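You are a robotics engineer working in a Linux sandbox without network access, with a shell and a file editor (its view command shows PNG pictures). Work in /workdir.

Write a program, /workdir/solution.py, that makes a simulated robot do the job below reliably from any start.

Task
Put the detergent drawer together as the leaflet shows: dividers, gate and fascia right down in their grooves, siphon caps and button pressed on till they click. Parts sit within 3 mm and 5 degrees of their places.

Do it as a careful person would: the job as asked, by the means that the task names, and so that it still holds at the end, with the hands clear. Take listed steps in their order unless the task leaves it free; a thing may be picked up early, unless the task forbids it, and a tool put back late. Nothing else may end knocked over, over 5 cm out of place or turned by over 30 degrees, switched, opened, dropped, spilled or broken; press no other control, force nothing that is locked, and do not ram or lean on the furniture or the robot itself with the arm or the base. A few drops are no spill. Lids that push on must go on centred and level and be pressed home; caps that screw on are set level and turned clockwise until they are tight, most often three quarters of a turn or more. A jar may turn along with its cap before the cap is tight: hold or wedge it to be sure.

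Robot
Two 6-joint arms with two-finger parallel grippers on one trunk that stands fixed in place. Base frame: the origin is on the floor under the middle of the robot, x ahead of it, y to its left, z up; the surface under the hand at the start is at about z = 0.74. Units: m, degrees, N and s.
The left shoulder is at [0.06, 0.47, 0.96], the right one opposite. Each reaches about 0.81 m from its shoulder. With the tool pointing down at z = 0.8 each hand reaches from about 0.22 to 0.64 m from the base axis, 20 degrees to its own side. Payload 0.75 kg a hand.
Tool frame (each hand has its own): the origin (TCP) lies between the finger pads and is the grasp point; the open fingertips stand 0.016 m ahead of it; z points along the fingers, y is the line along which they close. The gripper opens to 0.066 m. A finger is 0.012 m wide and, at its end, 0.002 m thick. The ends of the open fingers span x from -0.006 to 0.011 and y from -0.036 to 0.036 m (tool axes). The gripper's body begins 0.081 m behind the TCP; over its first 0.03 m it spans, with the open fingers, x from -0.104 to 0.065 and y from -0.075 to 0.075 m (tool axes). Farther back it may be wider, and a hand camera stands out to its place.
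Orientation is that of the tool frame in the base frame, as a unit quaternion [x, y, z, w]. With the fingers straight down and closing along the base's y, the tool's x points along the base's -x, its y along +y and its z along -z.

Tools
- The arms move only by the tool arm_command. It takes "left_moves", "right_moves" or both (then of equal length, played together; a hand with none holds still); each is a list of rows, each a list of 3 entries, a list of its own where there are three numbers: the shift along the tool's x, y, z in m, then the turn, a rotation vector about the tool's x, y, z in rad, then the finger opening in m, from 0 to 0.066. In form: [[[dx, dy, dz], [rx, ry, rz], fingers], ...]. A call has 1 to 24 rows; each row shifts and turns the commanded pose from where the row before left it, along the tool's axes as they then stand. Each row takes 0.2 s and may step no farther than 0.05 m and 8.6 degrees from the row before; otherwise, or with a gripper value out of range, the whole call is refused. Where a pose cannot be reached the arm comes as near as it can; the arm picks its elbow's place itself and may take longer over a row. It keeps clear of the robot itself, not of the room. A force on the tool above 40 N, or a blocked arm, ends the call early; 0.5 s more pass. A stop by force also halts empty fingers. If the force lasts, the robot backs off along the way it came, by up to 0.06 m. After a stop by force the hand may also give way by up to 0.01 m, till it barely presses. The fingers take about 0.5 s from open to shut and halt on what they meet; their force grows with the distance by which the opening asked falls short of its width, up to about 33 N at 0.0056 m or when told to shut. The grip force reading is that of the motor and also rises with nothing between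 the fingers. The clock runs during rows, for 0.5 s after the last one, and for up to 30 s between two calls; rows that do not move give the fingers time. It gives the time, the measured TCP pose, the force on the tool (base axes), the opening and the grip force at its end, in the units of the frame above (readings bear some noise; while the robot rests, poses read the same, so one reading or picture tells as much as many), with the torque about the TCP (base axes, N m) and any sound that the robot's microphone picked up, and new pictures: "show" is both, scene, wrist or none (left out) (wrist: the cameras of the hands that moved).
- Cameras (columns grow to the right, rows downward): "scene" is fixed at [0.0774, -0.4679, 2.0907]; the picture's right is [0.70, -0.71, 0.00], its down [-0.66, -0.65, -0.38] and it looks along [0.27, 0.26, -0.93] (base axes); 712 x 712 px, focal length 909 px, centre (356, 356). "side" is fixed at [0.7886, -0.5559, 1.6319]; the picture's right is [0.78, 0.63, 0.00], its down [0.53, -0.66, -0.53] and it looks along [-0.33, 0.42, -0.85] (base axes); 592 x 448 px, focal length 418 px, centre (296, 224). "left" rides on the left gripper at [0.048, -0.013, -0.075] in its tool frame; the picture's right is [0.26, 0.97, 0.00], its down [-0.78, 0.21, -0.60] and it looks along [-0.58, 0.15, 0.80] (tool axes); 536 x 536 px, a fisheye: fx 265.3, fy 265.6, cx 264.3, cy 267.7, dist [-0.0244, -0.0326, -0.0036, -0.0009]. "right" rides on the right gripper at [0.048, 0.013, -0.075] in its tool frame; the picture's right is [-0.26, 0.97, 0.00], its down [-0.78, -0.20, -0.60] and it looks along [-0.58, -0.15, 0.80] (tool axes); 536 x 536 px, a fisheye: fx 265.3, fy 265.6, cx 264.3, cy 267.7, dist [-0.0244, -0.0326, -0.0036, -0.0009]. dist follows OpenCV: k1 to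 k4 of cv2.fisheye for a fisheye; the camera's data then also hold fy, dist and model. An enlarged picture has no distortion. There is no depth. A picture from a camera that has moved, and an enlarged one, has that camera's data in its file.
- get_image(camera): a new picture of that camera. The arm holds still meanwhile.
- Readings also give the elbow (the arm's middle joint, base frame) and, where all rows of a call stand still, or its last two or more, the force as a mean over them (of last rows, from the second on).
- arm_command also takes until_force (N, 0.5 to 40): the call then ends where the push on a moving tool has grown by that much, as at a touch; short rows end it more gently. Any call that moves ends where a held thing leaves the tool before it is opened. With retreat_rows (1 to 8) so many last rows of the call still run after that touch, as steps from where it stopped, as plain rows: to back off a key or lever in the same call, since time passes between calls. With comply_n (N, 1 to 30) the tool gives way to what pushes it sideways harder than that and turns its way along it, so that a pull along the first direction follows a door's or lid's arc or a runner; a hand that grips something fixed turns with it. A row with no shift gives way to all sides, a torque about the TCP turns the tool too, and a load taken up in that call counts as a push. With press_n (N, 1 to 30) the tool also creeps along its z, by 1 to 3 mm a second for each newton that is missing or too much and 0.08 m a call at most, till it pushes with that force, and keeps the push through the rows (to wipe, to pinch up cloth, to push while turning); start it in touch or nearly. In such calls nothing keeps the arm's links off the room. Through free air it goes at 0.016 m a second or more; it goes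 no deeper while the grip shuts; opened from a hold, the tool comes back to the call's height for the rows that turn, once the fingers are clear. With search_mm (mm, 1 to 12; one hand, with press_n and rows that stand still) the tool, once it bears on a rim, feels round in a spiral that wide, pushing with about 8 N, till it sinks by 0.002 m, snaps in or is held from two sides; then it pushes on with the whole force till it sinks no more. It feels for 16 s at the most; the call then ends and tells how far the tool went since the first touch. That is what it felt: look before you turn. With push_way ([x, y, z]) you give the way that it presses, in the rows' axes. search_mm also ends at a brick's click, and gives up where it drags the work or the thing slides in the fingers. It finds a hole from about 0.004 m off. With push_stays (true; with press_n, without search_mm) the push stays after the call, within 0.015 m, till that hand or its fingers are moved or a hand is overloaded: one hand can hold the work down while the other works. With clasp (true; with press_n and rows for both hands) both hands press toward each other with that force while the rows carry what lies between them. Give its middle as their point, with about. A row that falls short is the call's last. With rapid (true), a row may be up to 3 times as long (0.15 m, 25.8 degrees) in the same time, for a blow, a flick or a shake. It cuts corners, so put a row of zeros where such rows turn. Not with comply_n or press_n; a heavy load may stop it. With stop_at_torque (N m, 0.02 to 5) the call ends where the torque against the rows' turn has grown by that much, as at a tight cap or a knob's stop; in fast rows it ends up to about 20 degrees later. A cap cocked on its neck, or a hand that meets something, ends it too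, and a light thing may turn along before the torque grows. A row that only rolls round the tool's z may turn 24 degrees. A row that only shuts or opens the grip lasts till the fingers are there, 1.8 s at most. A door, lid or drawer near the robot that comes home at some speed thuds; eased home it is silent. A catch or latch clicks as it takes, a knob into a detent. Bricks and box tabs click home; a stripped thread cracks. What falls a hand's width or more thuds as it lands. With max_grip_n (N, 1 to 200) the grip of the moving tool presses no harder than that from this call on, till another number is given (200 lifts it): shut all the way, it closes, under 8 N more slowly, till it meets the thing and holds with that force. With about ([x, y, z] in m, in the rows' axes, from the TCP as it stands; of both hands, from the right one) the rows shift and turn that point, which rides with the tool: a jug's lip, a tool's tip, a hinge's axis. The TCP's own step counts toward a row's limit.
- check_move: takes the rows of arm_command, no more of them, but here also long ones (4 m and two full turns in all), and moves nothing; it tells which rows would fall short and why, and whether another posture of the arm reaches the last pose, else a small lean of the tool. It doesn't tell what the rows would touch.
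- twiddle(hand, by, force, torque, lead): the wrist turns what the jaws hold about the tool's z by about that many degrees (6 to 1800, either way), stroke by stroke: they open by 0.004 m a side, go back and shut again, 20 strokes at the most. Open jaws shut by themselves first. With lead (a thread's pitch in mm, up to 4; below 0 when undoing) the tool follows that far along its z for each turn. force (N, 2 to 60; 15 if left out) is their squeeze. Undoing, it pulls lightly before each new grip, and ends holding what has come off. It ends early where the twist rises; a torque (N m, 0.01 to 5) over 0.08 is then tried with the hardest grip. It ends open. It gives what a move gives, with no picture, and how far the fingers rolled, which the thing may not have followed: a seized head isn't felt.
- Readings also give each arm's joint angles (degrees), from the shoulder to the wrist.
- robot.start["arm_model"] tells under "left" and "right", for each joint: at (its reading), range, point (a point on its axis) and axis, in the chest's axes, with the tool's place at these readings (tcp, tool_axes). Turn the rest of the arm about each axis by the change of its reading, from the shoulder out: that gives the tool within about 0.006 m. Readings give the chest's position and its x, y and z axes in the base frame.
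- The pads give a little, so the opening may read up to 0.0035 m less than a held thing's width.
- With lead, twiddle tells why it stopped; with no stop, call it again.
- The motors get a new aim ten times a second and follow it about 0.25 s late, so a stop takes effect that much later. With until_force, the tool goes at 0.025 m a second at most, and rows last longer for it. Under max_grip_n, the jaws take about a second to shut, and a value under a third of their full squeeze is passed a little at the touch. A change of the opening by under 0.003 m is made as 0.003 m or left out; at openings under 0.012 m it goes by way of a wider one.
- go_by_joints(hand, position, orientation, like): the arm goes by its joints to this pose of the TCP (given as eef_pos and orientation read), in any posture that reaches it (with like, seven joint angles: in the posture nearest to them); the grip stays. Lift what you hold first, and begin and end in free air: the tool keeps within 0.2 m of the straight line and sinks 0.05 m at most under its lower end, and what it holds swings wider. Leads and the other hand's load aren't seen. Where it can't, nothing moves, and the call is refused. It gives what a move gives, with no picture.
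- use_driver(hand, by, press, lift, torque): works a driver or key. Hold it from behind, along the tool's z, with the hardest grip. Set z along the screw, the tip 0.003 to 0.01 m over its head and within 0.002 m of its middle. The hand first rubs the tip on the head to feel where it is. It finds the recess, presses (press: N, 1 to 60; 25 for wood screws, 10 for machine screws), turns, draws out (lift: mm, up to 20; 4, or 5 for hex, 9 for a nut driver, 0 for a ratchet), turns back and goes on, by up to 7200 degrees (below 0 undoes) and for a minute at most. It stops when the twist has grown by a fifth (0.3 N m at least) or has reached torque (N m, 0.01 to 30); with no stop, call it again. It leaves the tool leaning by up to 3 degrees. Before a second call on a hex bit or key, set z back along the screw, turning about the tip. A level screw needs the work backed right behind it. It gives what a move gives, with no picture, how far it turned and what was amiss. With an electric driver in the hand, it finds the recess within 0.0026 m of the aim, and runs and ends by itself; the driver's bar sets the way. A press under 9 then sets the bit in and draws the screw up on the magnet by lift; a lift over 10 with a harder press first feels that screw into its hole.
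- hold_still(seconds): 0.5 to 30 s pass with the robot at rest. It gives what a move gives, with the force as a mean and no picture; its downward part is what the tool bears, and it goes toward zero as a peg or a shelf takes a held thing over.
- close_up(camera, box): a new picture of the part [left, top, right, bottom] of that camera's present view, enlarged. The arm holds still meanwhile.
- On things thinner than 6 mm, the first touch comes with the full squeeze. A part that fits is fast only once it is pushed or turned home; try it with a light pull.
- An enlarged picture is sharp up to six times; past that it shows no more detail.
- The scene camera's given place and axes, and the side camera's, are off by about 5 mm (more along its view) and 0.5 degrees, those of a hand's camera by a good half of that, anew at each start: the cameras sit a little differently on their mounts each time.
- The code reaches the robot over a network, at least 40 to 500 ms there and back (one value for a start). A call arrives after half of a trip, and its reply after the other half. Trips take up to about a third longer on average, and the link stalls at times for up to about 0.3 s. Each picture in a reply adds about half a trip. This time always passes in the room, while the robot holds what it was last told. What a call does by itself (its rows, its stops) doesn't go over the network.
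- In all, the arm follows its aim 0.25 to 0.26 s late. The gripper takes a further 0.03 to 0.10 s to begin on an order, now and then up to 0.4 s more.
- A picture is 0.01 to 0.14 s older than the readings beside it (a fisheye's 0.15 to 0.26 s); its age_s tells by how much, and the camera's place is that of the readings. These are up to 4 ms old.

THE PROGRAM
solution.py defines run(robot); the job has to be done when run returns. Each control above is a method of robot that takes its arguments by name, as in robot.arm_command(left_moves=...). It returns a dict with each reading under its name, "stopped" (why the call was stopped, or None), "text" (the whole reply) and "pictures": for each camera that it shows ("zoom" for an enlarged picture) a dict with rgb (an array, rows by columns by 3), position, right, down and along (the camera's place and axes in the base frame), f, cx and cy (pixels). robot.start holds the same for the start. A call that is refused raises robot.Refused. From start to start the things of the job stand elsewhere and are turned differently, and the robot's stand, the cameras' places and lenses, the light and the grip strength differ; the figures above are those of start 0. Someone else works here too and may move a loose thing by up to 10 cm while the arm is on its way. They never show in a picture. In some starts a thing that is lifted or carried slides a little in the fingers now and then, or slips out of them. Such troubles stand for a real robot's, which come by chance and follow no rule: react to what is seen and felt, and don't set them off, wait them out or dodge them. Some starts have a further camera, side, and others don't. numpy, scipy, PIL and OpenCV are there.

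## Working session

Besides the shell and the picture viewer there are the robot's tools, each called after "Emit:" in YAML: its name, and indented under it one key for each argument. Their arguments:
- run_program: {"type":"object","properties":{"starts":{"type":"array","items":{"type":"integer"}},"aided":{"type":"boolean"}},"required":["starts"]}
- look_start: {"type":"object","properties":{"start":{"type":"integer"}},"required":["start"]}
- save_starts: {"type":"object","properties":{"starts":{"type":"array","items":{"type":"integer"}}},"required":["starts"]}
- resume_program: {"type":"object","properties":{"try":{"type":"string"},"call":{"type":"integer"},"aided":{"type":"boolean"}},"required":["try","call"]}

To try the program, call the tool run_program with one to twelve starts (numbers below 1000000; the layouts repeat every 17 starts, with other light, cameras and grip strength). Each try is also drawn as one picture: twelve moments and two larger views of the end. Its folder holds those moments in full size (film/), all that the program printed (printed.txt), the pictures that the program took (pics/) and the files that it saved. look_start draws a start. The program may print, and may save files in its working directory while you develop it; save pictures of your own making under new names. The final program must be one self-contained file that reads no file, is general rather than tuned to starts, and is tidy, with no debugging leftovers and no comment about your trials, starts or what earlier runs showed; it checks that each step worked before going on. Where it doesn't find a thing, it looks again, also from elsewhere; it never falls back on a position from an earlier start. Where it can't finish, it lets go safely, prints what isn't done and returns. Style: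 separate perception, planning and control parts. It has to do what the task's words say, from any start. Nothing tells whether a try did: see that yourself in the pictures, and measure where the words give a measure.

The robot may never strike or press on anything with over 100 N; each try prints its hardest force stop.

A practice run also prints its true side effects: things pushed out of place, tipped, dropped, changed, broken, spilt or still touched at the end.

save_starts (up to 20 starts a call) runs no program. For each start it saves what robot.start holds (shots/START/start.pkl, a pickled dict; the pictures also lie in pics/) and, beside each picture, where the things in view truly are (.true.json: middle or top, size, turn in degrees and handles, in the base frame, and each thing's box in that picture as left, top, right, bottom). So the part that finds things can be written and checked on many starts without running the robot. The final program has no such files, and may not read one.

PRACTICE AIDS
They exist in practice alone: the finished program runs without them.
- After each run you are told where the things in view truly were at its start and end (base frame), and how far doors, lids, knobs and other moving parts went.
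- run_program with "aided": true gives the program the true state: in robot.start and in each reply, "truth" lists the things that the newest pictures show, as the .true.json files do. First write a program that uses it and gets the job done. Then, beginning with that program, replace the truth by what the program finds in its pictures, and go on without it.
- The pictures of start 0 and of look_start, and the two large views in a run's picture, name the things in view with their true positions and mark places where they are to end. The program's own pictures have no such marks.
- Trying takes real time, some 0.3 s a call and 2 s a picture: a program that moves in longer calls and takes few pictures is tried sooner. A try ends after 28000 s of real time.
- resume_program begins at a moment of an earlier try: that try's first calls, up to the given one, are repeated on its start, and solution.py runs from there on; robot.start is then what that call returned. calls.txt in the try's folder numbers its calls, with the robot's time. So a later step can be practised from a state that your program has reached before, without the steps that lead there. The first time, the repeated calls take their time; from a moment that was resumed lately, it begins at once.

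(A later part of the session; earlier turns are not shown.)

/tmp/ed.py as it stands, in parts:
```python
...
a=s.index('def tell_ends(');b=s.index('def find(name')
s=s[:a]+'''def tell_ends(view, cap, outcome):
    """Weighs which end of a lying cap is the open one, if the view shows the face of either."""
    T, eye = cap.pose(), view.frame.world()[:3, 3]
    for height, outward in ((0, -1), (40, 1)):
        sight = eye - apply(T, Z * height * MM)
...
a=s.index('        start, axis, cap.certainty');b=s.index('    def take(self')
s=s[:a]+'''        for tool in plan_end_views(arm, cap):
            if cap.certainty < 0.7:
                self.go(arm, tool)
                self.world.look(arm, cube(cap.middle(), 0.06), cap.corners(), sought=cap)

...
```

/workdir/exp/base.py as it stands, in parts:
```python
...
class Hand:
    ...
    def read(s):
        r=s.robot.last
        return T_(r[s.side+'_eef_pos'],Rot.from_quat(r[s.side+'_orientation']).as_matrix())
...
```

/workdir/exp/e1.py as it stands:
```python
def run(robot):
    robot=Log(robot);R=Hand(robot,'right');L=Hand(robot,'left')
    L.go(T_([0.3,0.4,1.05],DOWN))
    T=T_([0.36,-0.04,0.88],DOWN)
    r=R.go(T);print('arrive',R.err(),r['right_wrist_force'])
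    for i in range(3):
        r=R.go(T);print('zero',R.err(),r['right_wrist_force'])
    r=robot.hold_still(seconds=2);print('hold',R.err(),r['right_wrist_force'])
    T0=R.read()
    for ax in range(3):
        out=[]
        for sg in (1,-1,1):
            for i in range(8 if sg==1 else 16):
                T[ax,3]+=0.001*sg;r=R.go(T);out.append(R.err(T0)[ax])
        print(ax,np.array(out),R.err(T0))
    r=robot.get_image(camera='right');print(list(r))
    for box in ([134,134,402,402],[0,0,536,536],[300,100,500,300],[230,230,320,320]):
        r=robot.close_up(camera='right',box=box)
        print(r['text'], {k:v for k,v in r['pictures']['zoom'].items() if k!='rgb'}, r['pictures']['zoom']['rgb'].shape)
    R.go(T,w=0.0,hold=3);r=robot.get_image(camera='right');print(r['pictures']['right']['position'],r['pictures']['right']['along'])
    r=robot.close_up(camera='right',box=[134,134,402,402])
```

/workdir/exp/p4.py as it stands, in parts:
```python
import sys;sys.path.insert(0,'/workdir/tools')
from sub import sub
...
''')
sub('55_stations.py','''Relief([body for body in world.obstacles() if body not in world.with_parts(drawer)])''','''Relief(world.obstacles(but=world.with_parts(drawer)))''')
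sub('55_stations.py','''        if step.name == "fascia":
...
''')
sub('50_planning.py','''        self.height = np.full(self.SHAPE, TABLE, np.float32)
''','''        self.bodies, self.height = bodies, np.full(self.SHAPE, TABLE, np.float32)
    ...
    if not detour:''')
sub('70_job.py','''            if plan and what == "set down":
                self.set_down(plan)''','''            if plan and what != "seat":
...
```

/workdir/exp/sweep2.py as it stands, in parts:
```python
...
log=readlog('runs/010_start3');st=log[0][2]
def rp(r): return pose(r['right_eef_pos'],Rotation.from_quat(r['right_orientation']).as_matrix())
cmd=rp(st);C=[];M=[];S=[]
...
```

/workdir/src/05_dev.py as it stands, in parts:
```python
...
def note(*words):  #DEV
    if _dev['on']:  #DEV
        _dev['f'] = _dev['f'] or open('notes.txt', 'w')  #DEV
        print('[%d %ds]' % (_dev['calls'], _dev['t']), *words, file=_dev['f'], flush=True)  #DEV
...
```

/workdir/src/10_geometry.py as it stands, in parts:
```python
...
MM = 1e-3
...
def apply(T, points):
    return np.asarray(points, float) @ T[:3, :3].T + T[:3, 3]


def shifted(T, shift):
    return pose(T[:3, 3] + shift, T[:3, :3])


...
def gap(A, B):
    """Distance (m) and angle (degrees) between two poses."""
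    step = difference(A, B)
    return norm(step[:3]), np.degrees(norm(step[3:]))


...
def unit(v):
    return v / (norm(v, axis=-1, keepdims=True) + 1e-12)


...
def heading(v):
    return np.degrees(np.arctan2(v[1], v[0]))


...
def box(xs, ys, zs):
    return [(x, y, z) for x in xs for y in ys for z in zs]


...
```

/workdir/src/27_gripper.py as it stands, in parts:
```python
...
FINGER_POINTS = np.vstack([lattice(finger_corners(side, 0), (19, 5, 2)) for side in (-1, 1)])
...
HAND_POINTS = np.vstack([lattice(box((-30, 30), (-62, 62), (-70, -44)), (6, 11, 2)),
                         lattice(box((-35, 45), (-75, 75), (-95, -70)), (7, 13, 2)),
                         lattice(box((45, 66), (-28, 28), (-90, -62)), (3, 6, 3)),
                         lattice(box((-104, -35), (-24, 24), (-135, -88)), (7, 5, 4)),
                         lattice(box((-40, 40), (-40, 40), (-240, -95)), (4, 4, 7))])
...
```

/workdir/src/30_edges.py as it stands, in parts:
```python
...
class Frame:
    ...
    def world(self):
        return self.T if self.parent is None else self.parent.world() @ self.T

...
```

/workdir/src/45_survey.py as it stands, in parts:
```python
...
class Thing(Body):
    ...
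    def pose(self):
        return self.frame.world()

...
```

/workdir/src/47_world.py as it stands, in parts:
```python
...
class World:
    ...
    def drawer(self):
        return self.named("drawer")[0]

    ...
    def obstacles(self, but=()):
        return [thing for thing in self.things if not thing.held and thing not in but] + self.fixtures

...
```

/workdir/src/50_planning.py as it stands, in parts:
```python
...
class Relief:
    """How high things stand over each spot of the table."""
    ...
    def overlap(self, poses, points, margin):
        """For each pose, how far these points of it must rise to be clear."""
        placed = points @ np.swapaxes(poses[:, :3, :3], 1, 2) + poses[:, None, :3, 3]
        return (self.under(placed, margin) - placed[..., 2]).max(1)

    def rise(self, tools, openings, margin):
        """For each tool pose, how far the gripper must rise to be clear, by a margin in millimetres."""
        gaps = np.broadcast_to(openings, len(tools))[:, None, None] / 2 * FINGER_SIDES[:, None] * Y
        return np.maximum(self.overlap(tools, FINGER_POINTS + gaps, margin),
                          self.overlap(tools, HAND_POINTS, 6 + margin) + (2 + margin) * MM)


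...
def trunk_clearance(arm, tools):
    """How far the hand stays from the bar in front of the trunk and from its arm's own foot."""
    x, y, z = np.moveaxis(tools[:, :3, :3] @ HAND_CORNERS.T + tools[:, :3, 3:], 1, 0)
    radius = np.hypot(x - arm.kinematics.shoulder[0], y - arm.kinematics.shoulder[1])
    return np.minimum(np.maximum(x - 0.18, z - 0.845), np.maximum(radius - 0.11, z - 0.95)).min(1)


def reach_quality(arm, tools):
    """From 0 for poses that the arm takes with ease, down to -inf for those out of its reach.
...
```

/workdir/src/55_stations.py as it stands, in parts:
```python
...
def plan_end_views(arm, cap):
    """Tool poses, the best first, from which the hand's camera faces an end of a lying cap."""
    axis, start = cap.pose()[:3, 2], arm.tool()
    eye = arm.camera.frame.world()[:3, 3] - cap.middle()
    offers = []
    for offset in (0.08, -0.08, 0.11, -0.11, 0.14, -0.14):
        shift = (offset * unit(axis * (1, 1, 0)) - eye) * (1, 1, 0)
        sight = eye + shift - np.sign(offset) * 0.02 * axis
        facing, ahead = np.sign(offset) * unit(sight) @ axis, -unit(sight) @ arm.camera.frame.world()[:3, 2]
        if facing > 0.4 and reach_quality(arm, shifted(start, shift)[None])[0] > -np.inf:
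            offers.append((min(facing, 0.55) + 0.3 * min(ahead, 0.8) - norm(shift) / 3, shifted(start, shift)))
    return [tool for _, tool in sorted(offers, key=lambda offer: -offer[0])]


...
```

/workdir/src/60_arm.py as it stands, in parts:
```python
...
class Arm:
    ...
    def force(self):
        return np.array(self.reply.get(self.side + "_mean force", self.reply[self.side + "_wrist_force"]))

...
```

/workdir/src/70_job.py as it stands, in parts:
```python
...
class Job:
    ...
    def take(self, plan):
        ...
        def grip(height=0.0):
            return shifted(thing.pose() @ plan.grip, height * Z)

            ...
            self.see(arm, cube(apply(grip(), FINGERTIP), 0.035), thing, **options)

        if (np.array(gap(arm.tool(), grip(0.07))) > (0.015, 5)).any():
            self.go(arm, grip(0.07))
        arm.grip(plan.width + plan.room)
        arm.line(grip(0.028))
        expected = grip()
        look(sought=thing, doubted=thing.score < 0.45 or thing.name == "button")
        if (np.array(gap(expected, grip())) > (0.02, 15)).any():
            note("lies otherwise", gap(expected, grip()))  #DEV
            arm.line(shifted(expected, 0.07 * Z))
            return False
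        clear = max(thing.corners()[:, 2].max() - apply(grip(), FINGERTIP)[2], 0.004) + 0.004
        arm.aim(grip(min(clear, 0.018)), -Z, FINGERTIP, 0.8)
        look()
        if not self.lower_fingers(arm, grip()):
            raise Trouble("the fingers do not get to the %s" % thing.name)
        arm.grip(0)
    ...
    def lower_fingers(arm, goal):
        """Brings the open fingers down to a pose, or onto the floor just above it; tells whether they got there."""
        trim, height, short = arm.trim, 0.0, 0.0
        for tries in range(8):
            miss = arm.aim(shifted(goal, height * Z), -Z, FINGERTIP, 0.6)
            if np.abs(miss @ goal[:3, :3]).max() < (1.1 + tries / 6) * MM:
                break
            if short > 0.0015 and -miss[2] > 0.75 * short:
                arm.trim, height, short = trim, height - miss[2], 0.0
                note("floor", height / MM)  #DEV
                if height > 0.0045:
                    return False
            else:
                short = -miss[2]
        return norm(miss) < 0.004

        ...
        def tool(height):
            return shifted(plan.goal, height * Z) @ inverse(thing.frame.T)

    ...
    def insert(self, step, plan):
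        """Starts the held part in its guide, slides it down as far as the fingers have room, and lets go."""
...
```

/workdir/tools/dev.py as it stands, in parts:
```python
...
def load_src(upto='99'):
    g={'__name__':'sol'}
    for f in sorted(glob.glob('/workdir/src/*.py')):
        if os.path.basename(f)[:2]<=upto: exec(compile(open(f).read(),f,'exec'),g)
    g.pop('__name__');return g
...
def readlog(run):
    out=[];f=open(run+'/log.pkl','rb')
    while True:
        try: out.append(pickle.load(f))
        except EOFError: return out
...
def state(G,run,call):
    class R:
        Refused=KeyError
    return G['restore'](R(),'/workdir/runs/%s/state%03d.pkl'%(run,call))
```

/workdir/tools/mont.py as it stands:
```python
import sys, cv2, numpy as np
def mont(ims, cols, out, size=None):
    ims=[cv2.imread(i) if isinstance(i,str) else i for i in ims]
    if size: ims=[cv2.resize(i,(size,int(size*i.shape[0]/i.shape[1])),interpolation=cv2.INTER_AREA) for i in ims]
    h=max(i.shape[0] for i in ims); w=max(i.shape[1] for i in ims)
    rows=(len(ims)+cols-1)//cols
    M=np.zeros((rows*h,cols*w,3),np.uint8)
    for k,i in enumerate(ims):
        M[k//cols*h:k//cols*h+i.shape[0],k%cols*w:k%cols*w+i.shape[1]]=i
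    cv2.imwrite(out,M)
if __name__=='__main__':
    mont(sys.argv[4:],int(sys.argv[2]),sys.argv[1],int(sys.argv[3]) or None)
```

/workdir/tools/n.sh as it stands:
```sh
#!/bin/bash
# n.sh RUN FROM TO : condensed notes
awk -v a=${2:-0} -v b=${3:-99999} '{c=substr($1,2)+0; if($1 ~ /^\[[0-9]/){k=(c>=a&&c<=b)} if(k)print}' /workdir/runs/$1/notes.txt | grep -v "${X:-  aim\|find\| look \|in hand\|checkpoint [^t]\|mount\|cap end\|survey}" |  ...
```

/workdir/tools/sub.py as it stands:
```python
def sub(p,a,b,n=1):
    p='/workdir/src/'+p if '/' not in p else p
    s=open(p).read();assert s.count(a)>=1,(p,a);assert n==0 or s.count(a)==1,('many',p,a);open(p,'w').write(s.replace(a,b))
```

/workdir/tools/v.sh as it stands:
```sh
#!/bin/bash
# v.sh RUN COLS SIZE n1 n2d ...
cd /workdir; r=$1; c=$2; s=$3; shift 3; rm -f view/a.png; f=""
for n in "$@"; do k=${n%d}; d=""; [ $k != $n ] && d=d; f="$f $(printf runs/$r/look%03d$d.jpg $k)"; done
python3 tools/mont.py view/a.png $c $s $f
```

View /workdir/view/a.png

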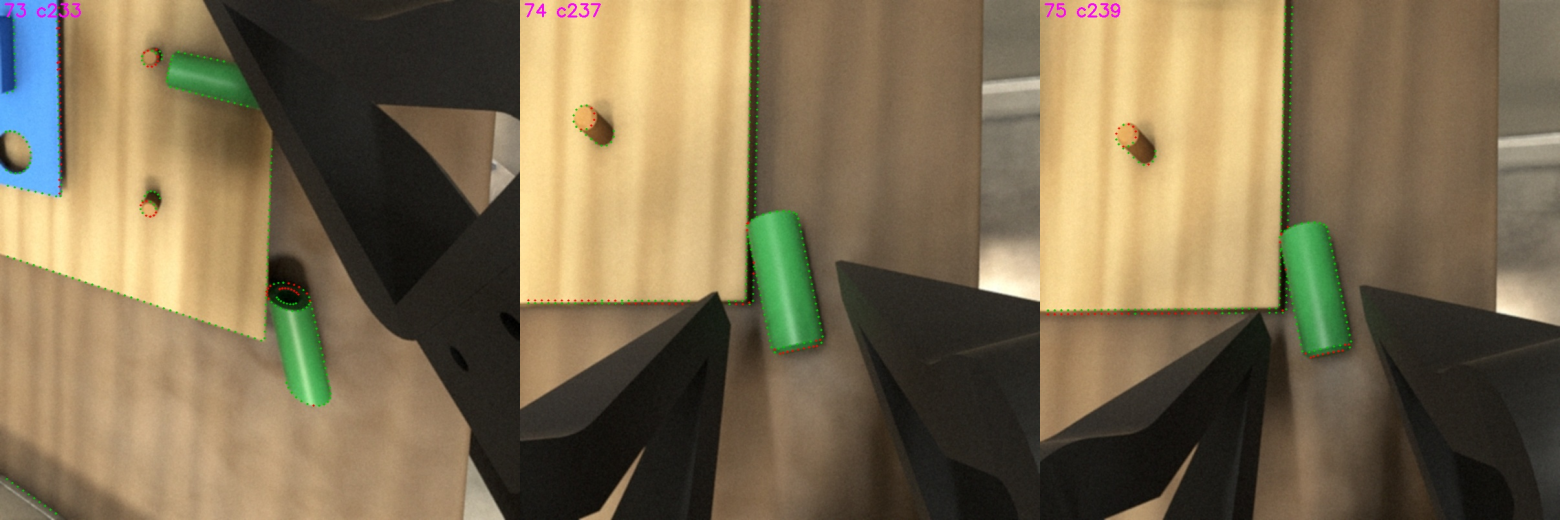

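```bash
cd /workdir && cat > exp/q5.py <<'E'
import sys;sys.path.insert(0,'tools')
from dev import *
G=load_src();globals().update(G)
L=readlog('runs/036_start50')
for i in (237,238,240,241):
    r=L[i][2]
    if 'right_wrist_force' in r: print(i,r['right_eef_pos'],r['right_wrist_force'],r['right_wrist_torque'])
J,ex=state(G,'036_start50',241);a=J.arms[1];w=J.world
F=np.subtract(L[240][2]['right_wrist_force'],L[238][2]['right_wrist_force']);M=np.subtract(L[240][2]['right_wrist_torque'],L[238][2]['right_wrist_torque'])
p=np.cross(F,M)/(F@F);T=a.tool()
for s in (-.02,0,.02): print('contact',T[:3,3]+p+s*unit(F),(p+s*unit(F))@T[:3,:3]/MM)
print(w.drawer.pose()[:3,3],heading(w.drawer.pose()[:3,0]),apply(w.drawer.pose(),np.array(box((-.115,.115),(-.058,.058),(.048,)))))
print(Relief(w.obstacles()).rise(T[None],0.029,2))
E
python3 exp/q5.py
```

```text
238 [0.3028, -0.2926, 0.7703] [-3.1, -3.7, 5.7] [0.39, 0.12, 0.05]
240 [0.3082, -0.2877, 0.7645] [-6.2, -10.4, 29.3] [4.15, 0.63, 0.64]
241 [0.3075, -0.2861, 0.7646] [-0.2, -1.0, 2.5] [0.77, 0.07, 0.08]
contact [ 0.28 -0.14  0.79] [-114.69  -12.29 -105.86]
contact [ 0.28 -0.15  0.81] [ -99.69   -9.17 -118.7 ]
contact [ 0.28 -0.15  0.82] [ -84.68   -6.04 -131.55]
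[ 0.38 -0.09  0.74] -2.572054155008339 [[ 0.26 -0.14  0.79]
 [ 0.27 -0.02  0.79]
 [ 0.49 -0.15  0.79]
 [ 0.5  -0.03  0.79]]
[0.]
```

```bash
cd /workdir && cat > exp/p5.py <<'E'
import sys;sys.path.insert(0,'/workdir/tools')
from sub import sub
sub('50_planning.py','self.overlap(tools, HAND_POINTS, 6 + margin)','self.overlap(tools, HAND_POINTS, 8 + 2 * margin)')
sub('70_job.py','''        if (np.array(gap(expected, grip())) > (0.02, 15)).any():
            note("lies otherwise", gap(expected, grip()))  #DEV''','''        if (np.array(gap(expected, grip())) > (0.02, 15)).any() or Relief(world.obstacles()).hand_rise(grip()[None], 0) > 0:
            note("lies otherwise", gap(expected, grip()))  #DEV''')
sub('50_planning.py','''        return np.maximum(self.overlap(tools, FINGER_POINTS + gaps, margin),
                          self.overlap(tools, HAND_POINTS, 8 + 2 * margin) + (2 + margin) * MM)''','''        return np.maximum(self.overlap(tools, FINGER_POINTS + gaps, margin), self.hand_rise(tools, margin))

    def hand_rise(self, tools, margin):
        """The same for the gripper's body alone, which is less surely placed than its fingers."""
        return self.overlap(tools, HAND_POINTS, 7 + min(3 * margin, 13)) + (1 + min(2 * margin, 15)) * MM''')
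sub('70_job.py','''            if np.abs(miss @ goal[:3, :3]).max() < (1.1 + tries / 6) * MM:
                break
''','''            if np.abs(miss @ goal[:3, :3]).max() < (1.1 + tries / 6) * MM or norm(miss) > 0.005 and norm(arm.force()) > 18:
                break
''')
sub('55_stations.py','''        if facing > 0.4 and reach_quality(arm, shifted(start, shift)[None])[0] > -np.inf:
            offers.append((min(facing, 0.55) + 0.3 * min(ahead, 0.8) - norm(shift) / 3, shifted(start, shift)))''','''        tool = shifted(start, shift)
        quality = min(facing, 0.55) + 0.3 * min(ahead, 0.8) - norm(shift) / 3 + 0.04 * reach_quality(arm, tool[None])[0]
        if facing > 0.4 and quality > -np.inf:
            offers.append((quality, tool))''')
sub('50_planning.py','''np.maximum(x - 0.18, z - 0.845)''','''np.maximum(x - 0.185, z - 0.85)''')
E
python3 exp/p5.py; X="  aim\|find\|checkpoint [^t]\|mount\|cap end\|survey" W=150 tools/n.sh 036_start39 19 150 | head -90
```

```text
[19 16s] next long divider -1.8 -1.8 best -1.5
[23 38s] look 1 [ 0.71 -1.91 -3.71 0.58 -5.74 5.08] drawe:0.51 divid:0.45 sipho:0.72 cover:0.74 gate:0.44 fasci:0.53 long :0.86 short:0.63
[23 38s] take long divider right -1.76 lean 15.0 [13.11 0. 42.49] 0.003 0.013
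[27 45s] look 2 [-0.76 -0.12 0.14 0.14 0.08 0.1 ] drawe:0.39 sipho:0.65 cover:0.65 long :0.84
[29 47s] look 3 [ 0.07 -0.38 -0.04 0.1 -0.16 -0.13] drawe:0.35 sipho:0.69 cover:0.63 long :0.79
[33 55s] gripped [ 0.32 0.4 -0.73] 0.001
[36 58s] in hand [ -8.39 0.65 -11.1 -0.55 2.53 1.01]
[36 58s] look 4 [ 0.36 0.19 -0.27 -0.06 -0.59 -0.12] sipho:0.34 cover:0.63 cap:0.16 long :0.60
[39 66s] in hand [0. 0. 0. 0. 0. 0.]
[39 66s] look 5 [-1.69 -3.5 0.49 0.41 1. 0.31] drawe:0.68 divid:0.78 sipho:0.83 long :0.26
[39 66s] rel [-9.09 0.2 37.23 -8.88 0.59 27.53] 14.5
[41 69s] look 6 [-0.23 0.61 0.37 0.07 0.26 0.08] drawe:0.64 divid:0.81 sipho:0.81 long :0.25
[41 69s] rel [-11.6 0.32 8.73 -11.22 -1.23 21.72] 3.0
[44 73s] look 7 [ 0.01 -0.15 0.01 0.02 0.08 0. ] drawe:0.63 divid:0.72 sipho:0.81 long :0.17
[44 73s] rel [-5.69 -1.09 1.39 -5.41 1.74 12.19] 2.3
[46 76s] look 8 [-0.12 0.13 -0.16 0.13 0.02 0.12] drawe:0.64 divid:0.76 sipho:0.80 long :0.16
[46 76s] rel [-5.56 0.25 1.85 -5.36 0.81 11.14] 1.7
[48 78s] look 9 [-0.29 -0.07 0.12 -0.1 0.05 -0.15] drawe:0.63 divid:0.67 sipho:0.78 long :0.15
[48 78s] rel [-5.56 0.58 1.9 -5.37 -0.1 11.21] 1.7
[50 81s] look 10 [0.04 0.08 0.17 0.1 0.1 0.1 ] drawe:0.64 divid:0.71 sipho:0.80 long :0.15
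[50 81s] rel [-5.8 -0.3 0.28 -5.42 -0.78 13.27] 2.8
[52 83s] look 11 [-0.24 -0.21 -0.15 -0.01 -0.07 -0.03] drawe:0.65 divid:0.69 sipho:0.78 long :0.14
[52 83s] rel [-5.79 0.09 -0.16 -5.4 -0.28 13.08] 3.0
[54 86s] look 12 [-0.11 -0.03 -0.03 -0. 0.03 0.08] drawe:0.61 divid:0.74 sipho:0.81 long :0.17
[54 86s] rel [-5.58 -0.05 0.52 -5.28 0.56 12.13] 2.5
[56 88s] look 13 [-0.18 0.13 -0.08 0.01 0.13 0.06] drawe:0.63 divid:0.69 sipho:0.82 long :0.16
[56 88s] rel [-5.47 -0.24 2.26 -5.35 -0.29 9.69] 1.4
[58 91s] in hand [ 0.31 0.51 6.92 0.91 -14.68 -2.21]
[58 91s] look 14 [ 0.18 0. -0.15 -0.02 -0.07 -0.02] drawe:0.63 divid:0.71 sipho:0.79 long :0.26
[58 91s] rel [-18.18 3.87 -36.04 -6.83 -5.83 33.53] 32.8
[61 96s] in hand [0. 0. 0. 0. 0. 0.]
[61 96s] slid in hand [-0.91 0.2 9.97]
[61 96s] look 15 [-0.54 -0.24 -0.69 0.02 0.29 -0. ] drawe:0.74 divid:0.78 sipho:0.77 long :0.44
[61 96s] rel [-5.85 -1.04 32.89 -4.25 4.85 6.89] 14.9
[63 99s] look 16 [-0.23 -0.21 0.03 -0.14 -0.06 0.13] drawe:0.67 divid:0.78 sipho:0.81 long :0.37
[63 99s] rel [-3.19 -0.28 2.42 -3.18 0.79 1.82] 3.2
[67 106s] look 17 [ 0.09 0.18 -0.22 0.08 0.11 -0.06] drawe:0.66 divid:0.77 sipho:0.82 long :0.36
[67 106s] rel [-3.2 -0.02 3.74 -3.16 -0.26 7.83] 1.3
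[69 109s] lengthwise drawer 1.659 [92. 76. 95. 70. 77. 62. 77. 56. 72. 55. 73.]
[69 109s] in hand [0. 0. 0. 0. 0. 0.]
[69 109s] look 18 [-0.04 -0.51 -0.23 -0.13 -0.13 -0.12] drawe:0.62 divid:0.75 sipho:0.83 long :0.28
[69 109s] rel [-4.52 -0.13 -7.69 -4.47 0.65 -3.16] 7.0
[72 114s] in hand [0. 0. 0. 0. 0. 0.]
[72 114s] look 19 [-0.03 0.35 0.01 -0.13 -0.08 -0.07] drawe:0.73 divid:0.68 sipho:0.79 long :0.41
[72 114s] rel [-7.32 -0.67 30.06 -7.31 0.25 31.44] 12.1
[74 117s] look 20 [-0.03 0.06 0.24 0.11 0.11 0.12] drawe:0.66 divid:0.78 sipho:0.82 long :0.32
[74 117s] rel [-9.97 1. 7.09 -9.84 0.75 14.66] 0.9
[77 121s] look 21 [ 0.03 -0.15 0.02 -0.08 -0.04 0.01] drawe:0.65 divid:0.81 sipho:0.82 long :0.35
[77 121s] rel [-5.6 0.17 1.02 -5.55 -1.15 5.31] 1.9
[79 124s] look 22 [-0.02 0.06 0.09 0.02 0.07 0.02] drawe:0.65 divid:0.80 sipho:0.82 long :0.35
[79 124s] rel [-7.05 0.63 2.46 -6.99 0.86 7.43] 0.9
[81 126s] in hand [0. 0. 0. 0. 0. 0.]
[81 126s] look 23 [ 0.14 -0.24 -0.01 -0.03 -0.02 0. ] drawe:0.62 divid:0.65 sipho:0.82 long :0.25
[81 126s] rel [-5. 0.16 -9.26 -4.92 -0.59 -3.6 ] 5.1
[84 131s] in hand [0. 0. 0. 0. 0. 0.]
[84 131s] slid in hand [-0.51 0.09 3.87]
[84 131s] look 24 [-0.18 0.23 0.04 0.05 0.1 -0.02] drawe:0.72 divid:0.79 sipho:0.78 long :0.43
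[84 131s] rel [-9.8 0.67 30.14 -9.73 2.62 25.1 ] 12.5
[86 134s] look 25 [0.21 0.1 0.15 0.08 0.05 0.03] drawe:0.67 divid:0.82 sipho:0.81 long :0.40
[86 134s] rel [-3.46 -0.36 7.43 -3.4 -1.38 12.36] 1.5
[89 139s] look 26 [ 0.02 -0.12 -0.14 0. 0.02 0.03] drawe:0.66 divid:0.78 sipho:0.82 long :0.37
[89 139s] rel [-1.07 -0.58 2.25 -0.96 -0.03 9.09] 0.4
[91 141s] in hand [0. 0. 0. 0. 0. 0.]
[91 141s] look 27 [ 0.19 0.25 0.12 0.01 -0.01 -0. ] drawe:0.65 divid:0.78 sipho:0.82 long :0.40
[91 141s] rel [ 6.34 -0.06 -0.06 6.35 0.06 -1.82] 4.7
[93 143s] look 28 [-0.06 0.02 -0.16 -0.06 -0.05 0.09] drawe:0.72 divid:0.71 sipho:0.81 fasci:0.84 long :0.49
[93 143s] rel [ 8.89 -0.52 3.79 9.26 0.69 -8.96] 8.9
[95 145s] look 29 [-0.13 -0.18 0.1 -0.03 0.06 -0.05] drawe:0.66 divid:0.73 sipho:0.81 long :0.37
[95 145s] rel [ 8.23 -0.31 2.11 8.49 -0.02 -8.63] 7.4
[97 146s] look 30 [-0.03 -0.06 0.02 0.01 0. -0.04] drawe:0.65 divid:0.71 sipho:0.79 long :0.36
[97 146s] rel [ 7.88 -0.33 1.6 8.13 -0.74 -8.95] 6.9
[100 151s] in hand [0. 0. 0. 0. 0. 0.]
[100 151s] slid in hand [-0.4 0.06 2.14]
[100 151s] look 31 [-0.17 0.48 0.13 0.01 -0.01 -0.08] drawe:0.70 divid:0.84 sipho:0.81 long :0.42
[100 151s] rel [-3.07 -1.35 30.51 -3.06 -0.94 28.05] 13.4
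[102 154s] look 32 [ 0.04 0.25 0.11 -0.03 -0.05 0.05] drawe:0.66 divid:0.78 sipho:0.80 long :0.34
[102 154s] rel [-7.6 1.07 10.51 -7.49 0.52 17.74] 1.6
[105 158s] look 33 [ 0.04 -0.2 -0.11 0.1 0.11 0.04] drawe:0.63 divid:0.76 sipho:0.82 long :0.35
[105 158s] rel [-3.3 1.1 2.14 -3.26 1.2 6.12] 1.2
[107 160s] in hand [ 6.34 -0.25 -0.58 -0.18 6.17 0.12]
[107 160s] look 34 [-0.05 0.04 0.11 -0.08 0.02 0.02] drawe:0.65 divid:0.70 sipho:0.79 long :0.39
[107 160s] rel [ 13.3 2.51 1.69 14.08 2.8 -17.05] 13.6
[109 162s] look 35 [ 0.06 -0.16 -0.07 0.07 -0.04 0.02] drawe:0.64 divid:0.76 sipho:0.79 long :0.41
[109 162s] rel [ 13.6 2.58 1.49 14.47 2.35 -18.11] 13.8
[111 164s] look 36 [ 0.03 -0.06 -0.19 -0.14 0.07 -0.13] drawe:0.62 divid:0.77 sipho:0.81 long :0.39
[111 164s] rel [ 13.42 2.48 1.5 14.33 1.27 -18.59] 13.6
[113 165s] look 37 [ 0.05 0.01 -0.01 -0.03 0.05 0.07] drawe:0.63 divid:0.68 sipho:0.80 long :0.40
[113 165s] rel [ 13.1 2.29 1.47 14.05 1.01 -19.03] 13.4
[116 170s] in hand [0. 0. 0. 0. 0. 0.]
[116 170s] look 38 [-0.07 0.23 0.41 0.07 -0.12 0.01] drawe:0.70 divid:0.84 sipho:0.80 long :0.41
```

```bash
cd /workdir && tools/v.sh 036_start39 3 520 3 4 5 8 15 19 27 31 34
```

```text
(no output)
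```

View /workdir/view/a.png

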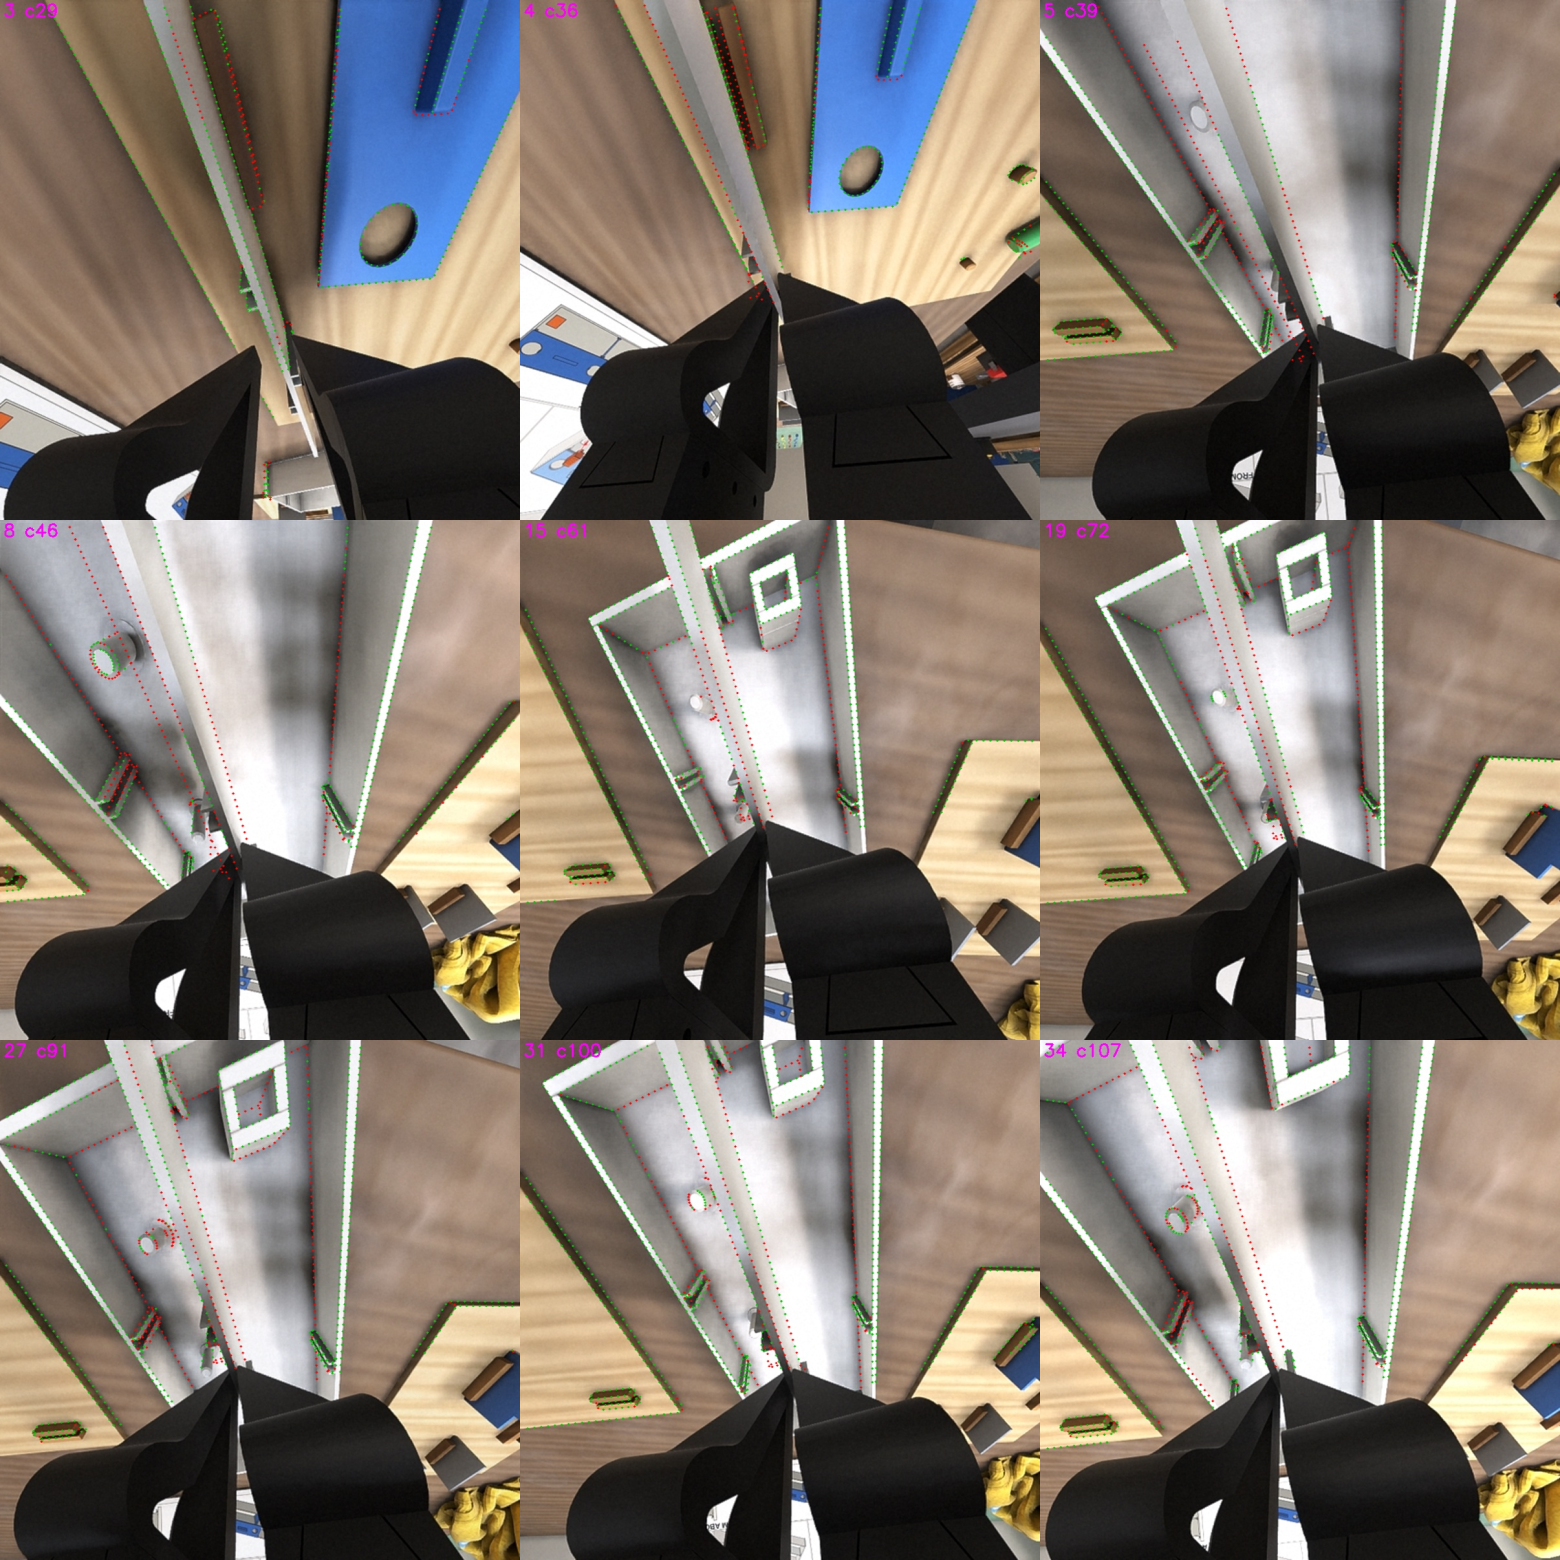

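```bash
cd /workdir && cat > exp/inhand.py <<'E'
import sys,re,glob,numpy as np,collections
np.set_printoptions(precision=1,suppress=True,linewidth=200)
cnt=collections.Counter()
for run in sorted(sum([glob.glob('runs/%s*'%a) for a in sys.argv[1:]],[])):
    try: L=open(run+'/notes.txt').read().splitlines()
    except: continue
    name=None;k=0;out=[]
    for i,l in enumerate(L):
        m=re.match(r'\[(\d+) \d+s\] +(.*)',l)
        if not m: continue
        t=m.group(2)
        if t.startswith('take'):
            if out and (len(sys.argv)<9): print(run[5:],name,' '.join(out))
            name=re.match(r'take ([a-z ]+?) (left|right)',t).group(1);k=0;out=[]
        elif t.startswith('in hand') or t.startswith('slid in'):
            r=np.array(t[t.index('[')+1:t.index(']')].split(),float);k+=t.startswith('in');cnt[name]+=t.startswith('in')
            if name in NAMES and (np.abs(r[:3]).max()>2 or np.abs(r[3:]).max(initial=0)>2): out.append('%d%s(%s)'%(k,'s'*(len(r)==3),','.join('%.0f'%v for v in (r[[0,2,4]] if len(r)==6 else r[[0,2]]))))
    if out: print(run[5:],name,' '.join(out))
print(cnt)
E
sed -i '2i NAMES=__import__("os").environ.get("P","long divider").split(",")' exp/inhand.py; python3 exp/inhand.py 034 035 036; P="short divider,gate,fascia,cover" python3 exp/inhand.py 035 036 | cut -c1-150
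```

```text
034_start7 long divider 4(-1,-2,8)
034_start9 long divider 4(-0,-1,8) 5(-0,-0,5) 7(0,-0,7)
035_start10 long divider 1s(-1,-3)
036_start34 long divider 4(-0,0,-11)
036_start39 long divider 1(-8,-11,3) 3(0,7,-15) 4s(-1,10) 8s(-1,4) 10s(-0,2) 11(6,-1,6)
036_start50 long divider 1(-0,7,-6) 1s(-1,6)
Counter({'short divider': 261, 'cap': 151, 'long divider': 131, 'gate': 128, 'button': 102, 'fascia': 98, 'cover': 84, 'drawer': 3})
035_start1 fascia 1(3,5,-5) 1s(-1,3)
035_start13 fascia 1(-6,1,1)
035_start15 gate 4s(-1,2)
035_start15 fascia 4(2,0,-18)
035_start4 fascia 2s(-0,5)
036_start34 short divider 6(2,-0,-3)
036_start50 cover 2s(-1,2)
Counter({'short divider': 164, 'cap': 116, 'long divider': 85, 'gate': 76, 'button': 69, 'fascia': 66, 'cover': 64, 'drawer': 3})
```

```bash
cd /workdir && ls && wc -l src/* && cat tools/mk.sh && cat exp/e21.py
```

```text
exp
pics
runs
shots
solution.py
src
start0
tools
view
    10 src/00_head.py
    50 src/05_dev.py
   135 src/10_geometry.py
    66 src/20_kinematics.py
   175 src/25_shapes.py
   115 src/27_gripper.py
   387 src/30_edges.py
    64 src/35_calibration.py
   107 src/40_cameras.py
   376 src/45_survey.py
   233 src/47_world.py
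   242 src/50_planning.py
   350 src/55_stations.py
   140 src/60_arm.py
   432 src/70_job.py
  2882 total
#!/bin/bash
# dev build: src + experiment
cd /workdir; for f in src/*.py $1; do cat $f; echo; echo; done > solution.py; python3 -c "import ast;ast.parse(open('solution.py').read())"
def run(robot):
    robot=Log(robot);J=Job(robot);J.run()
```

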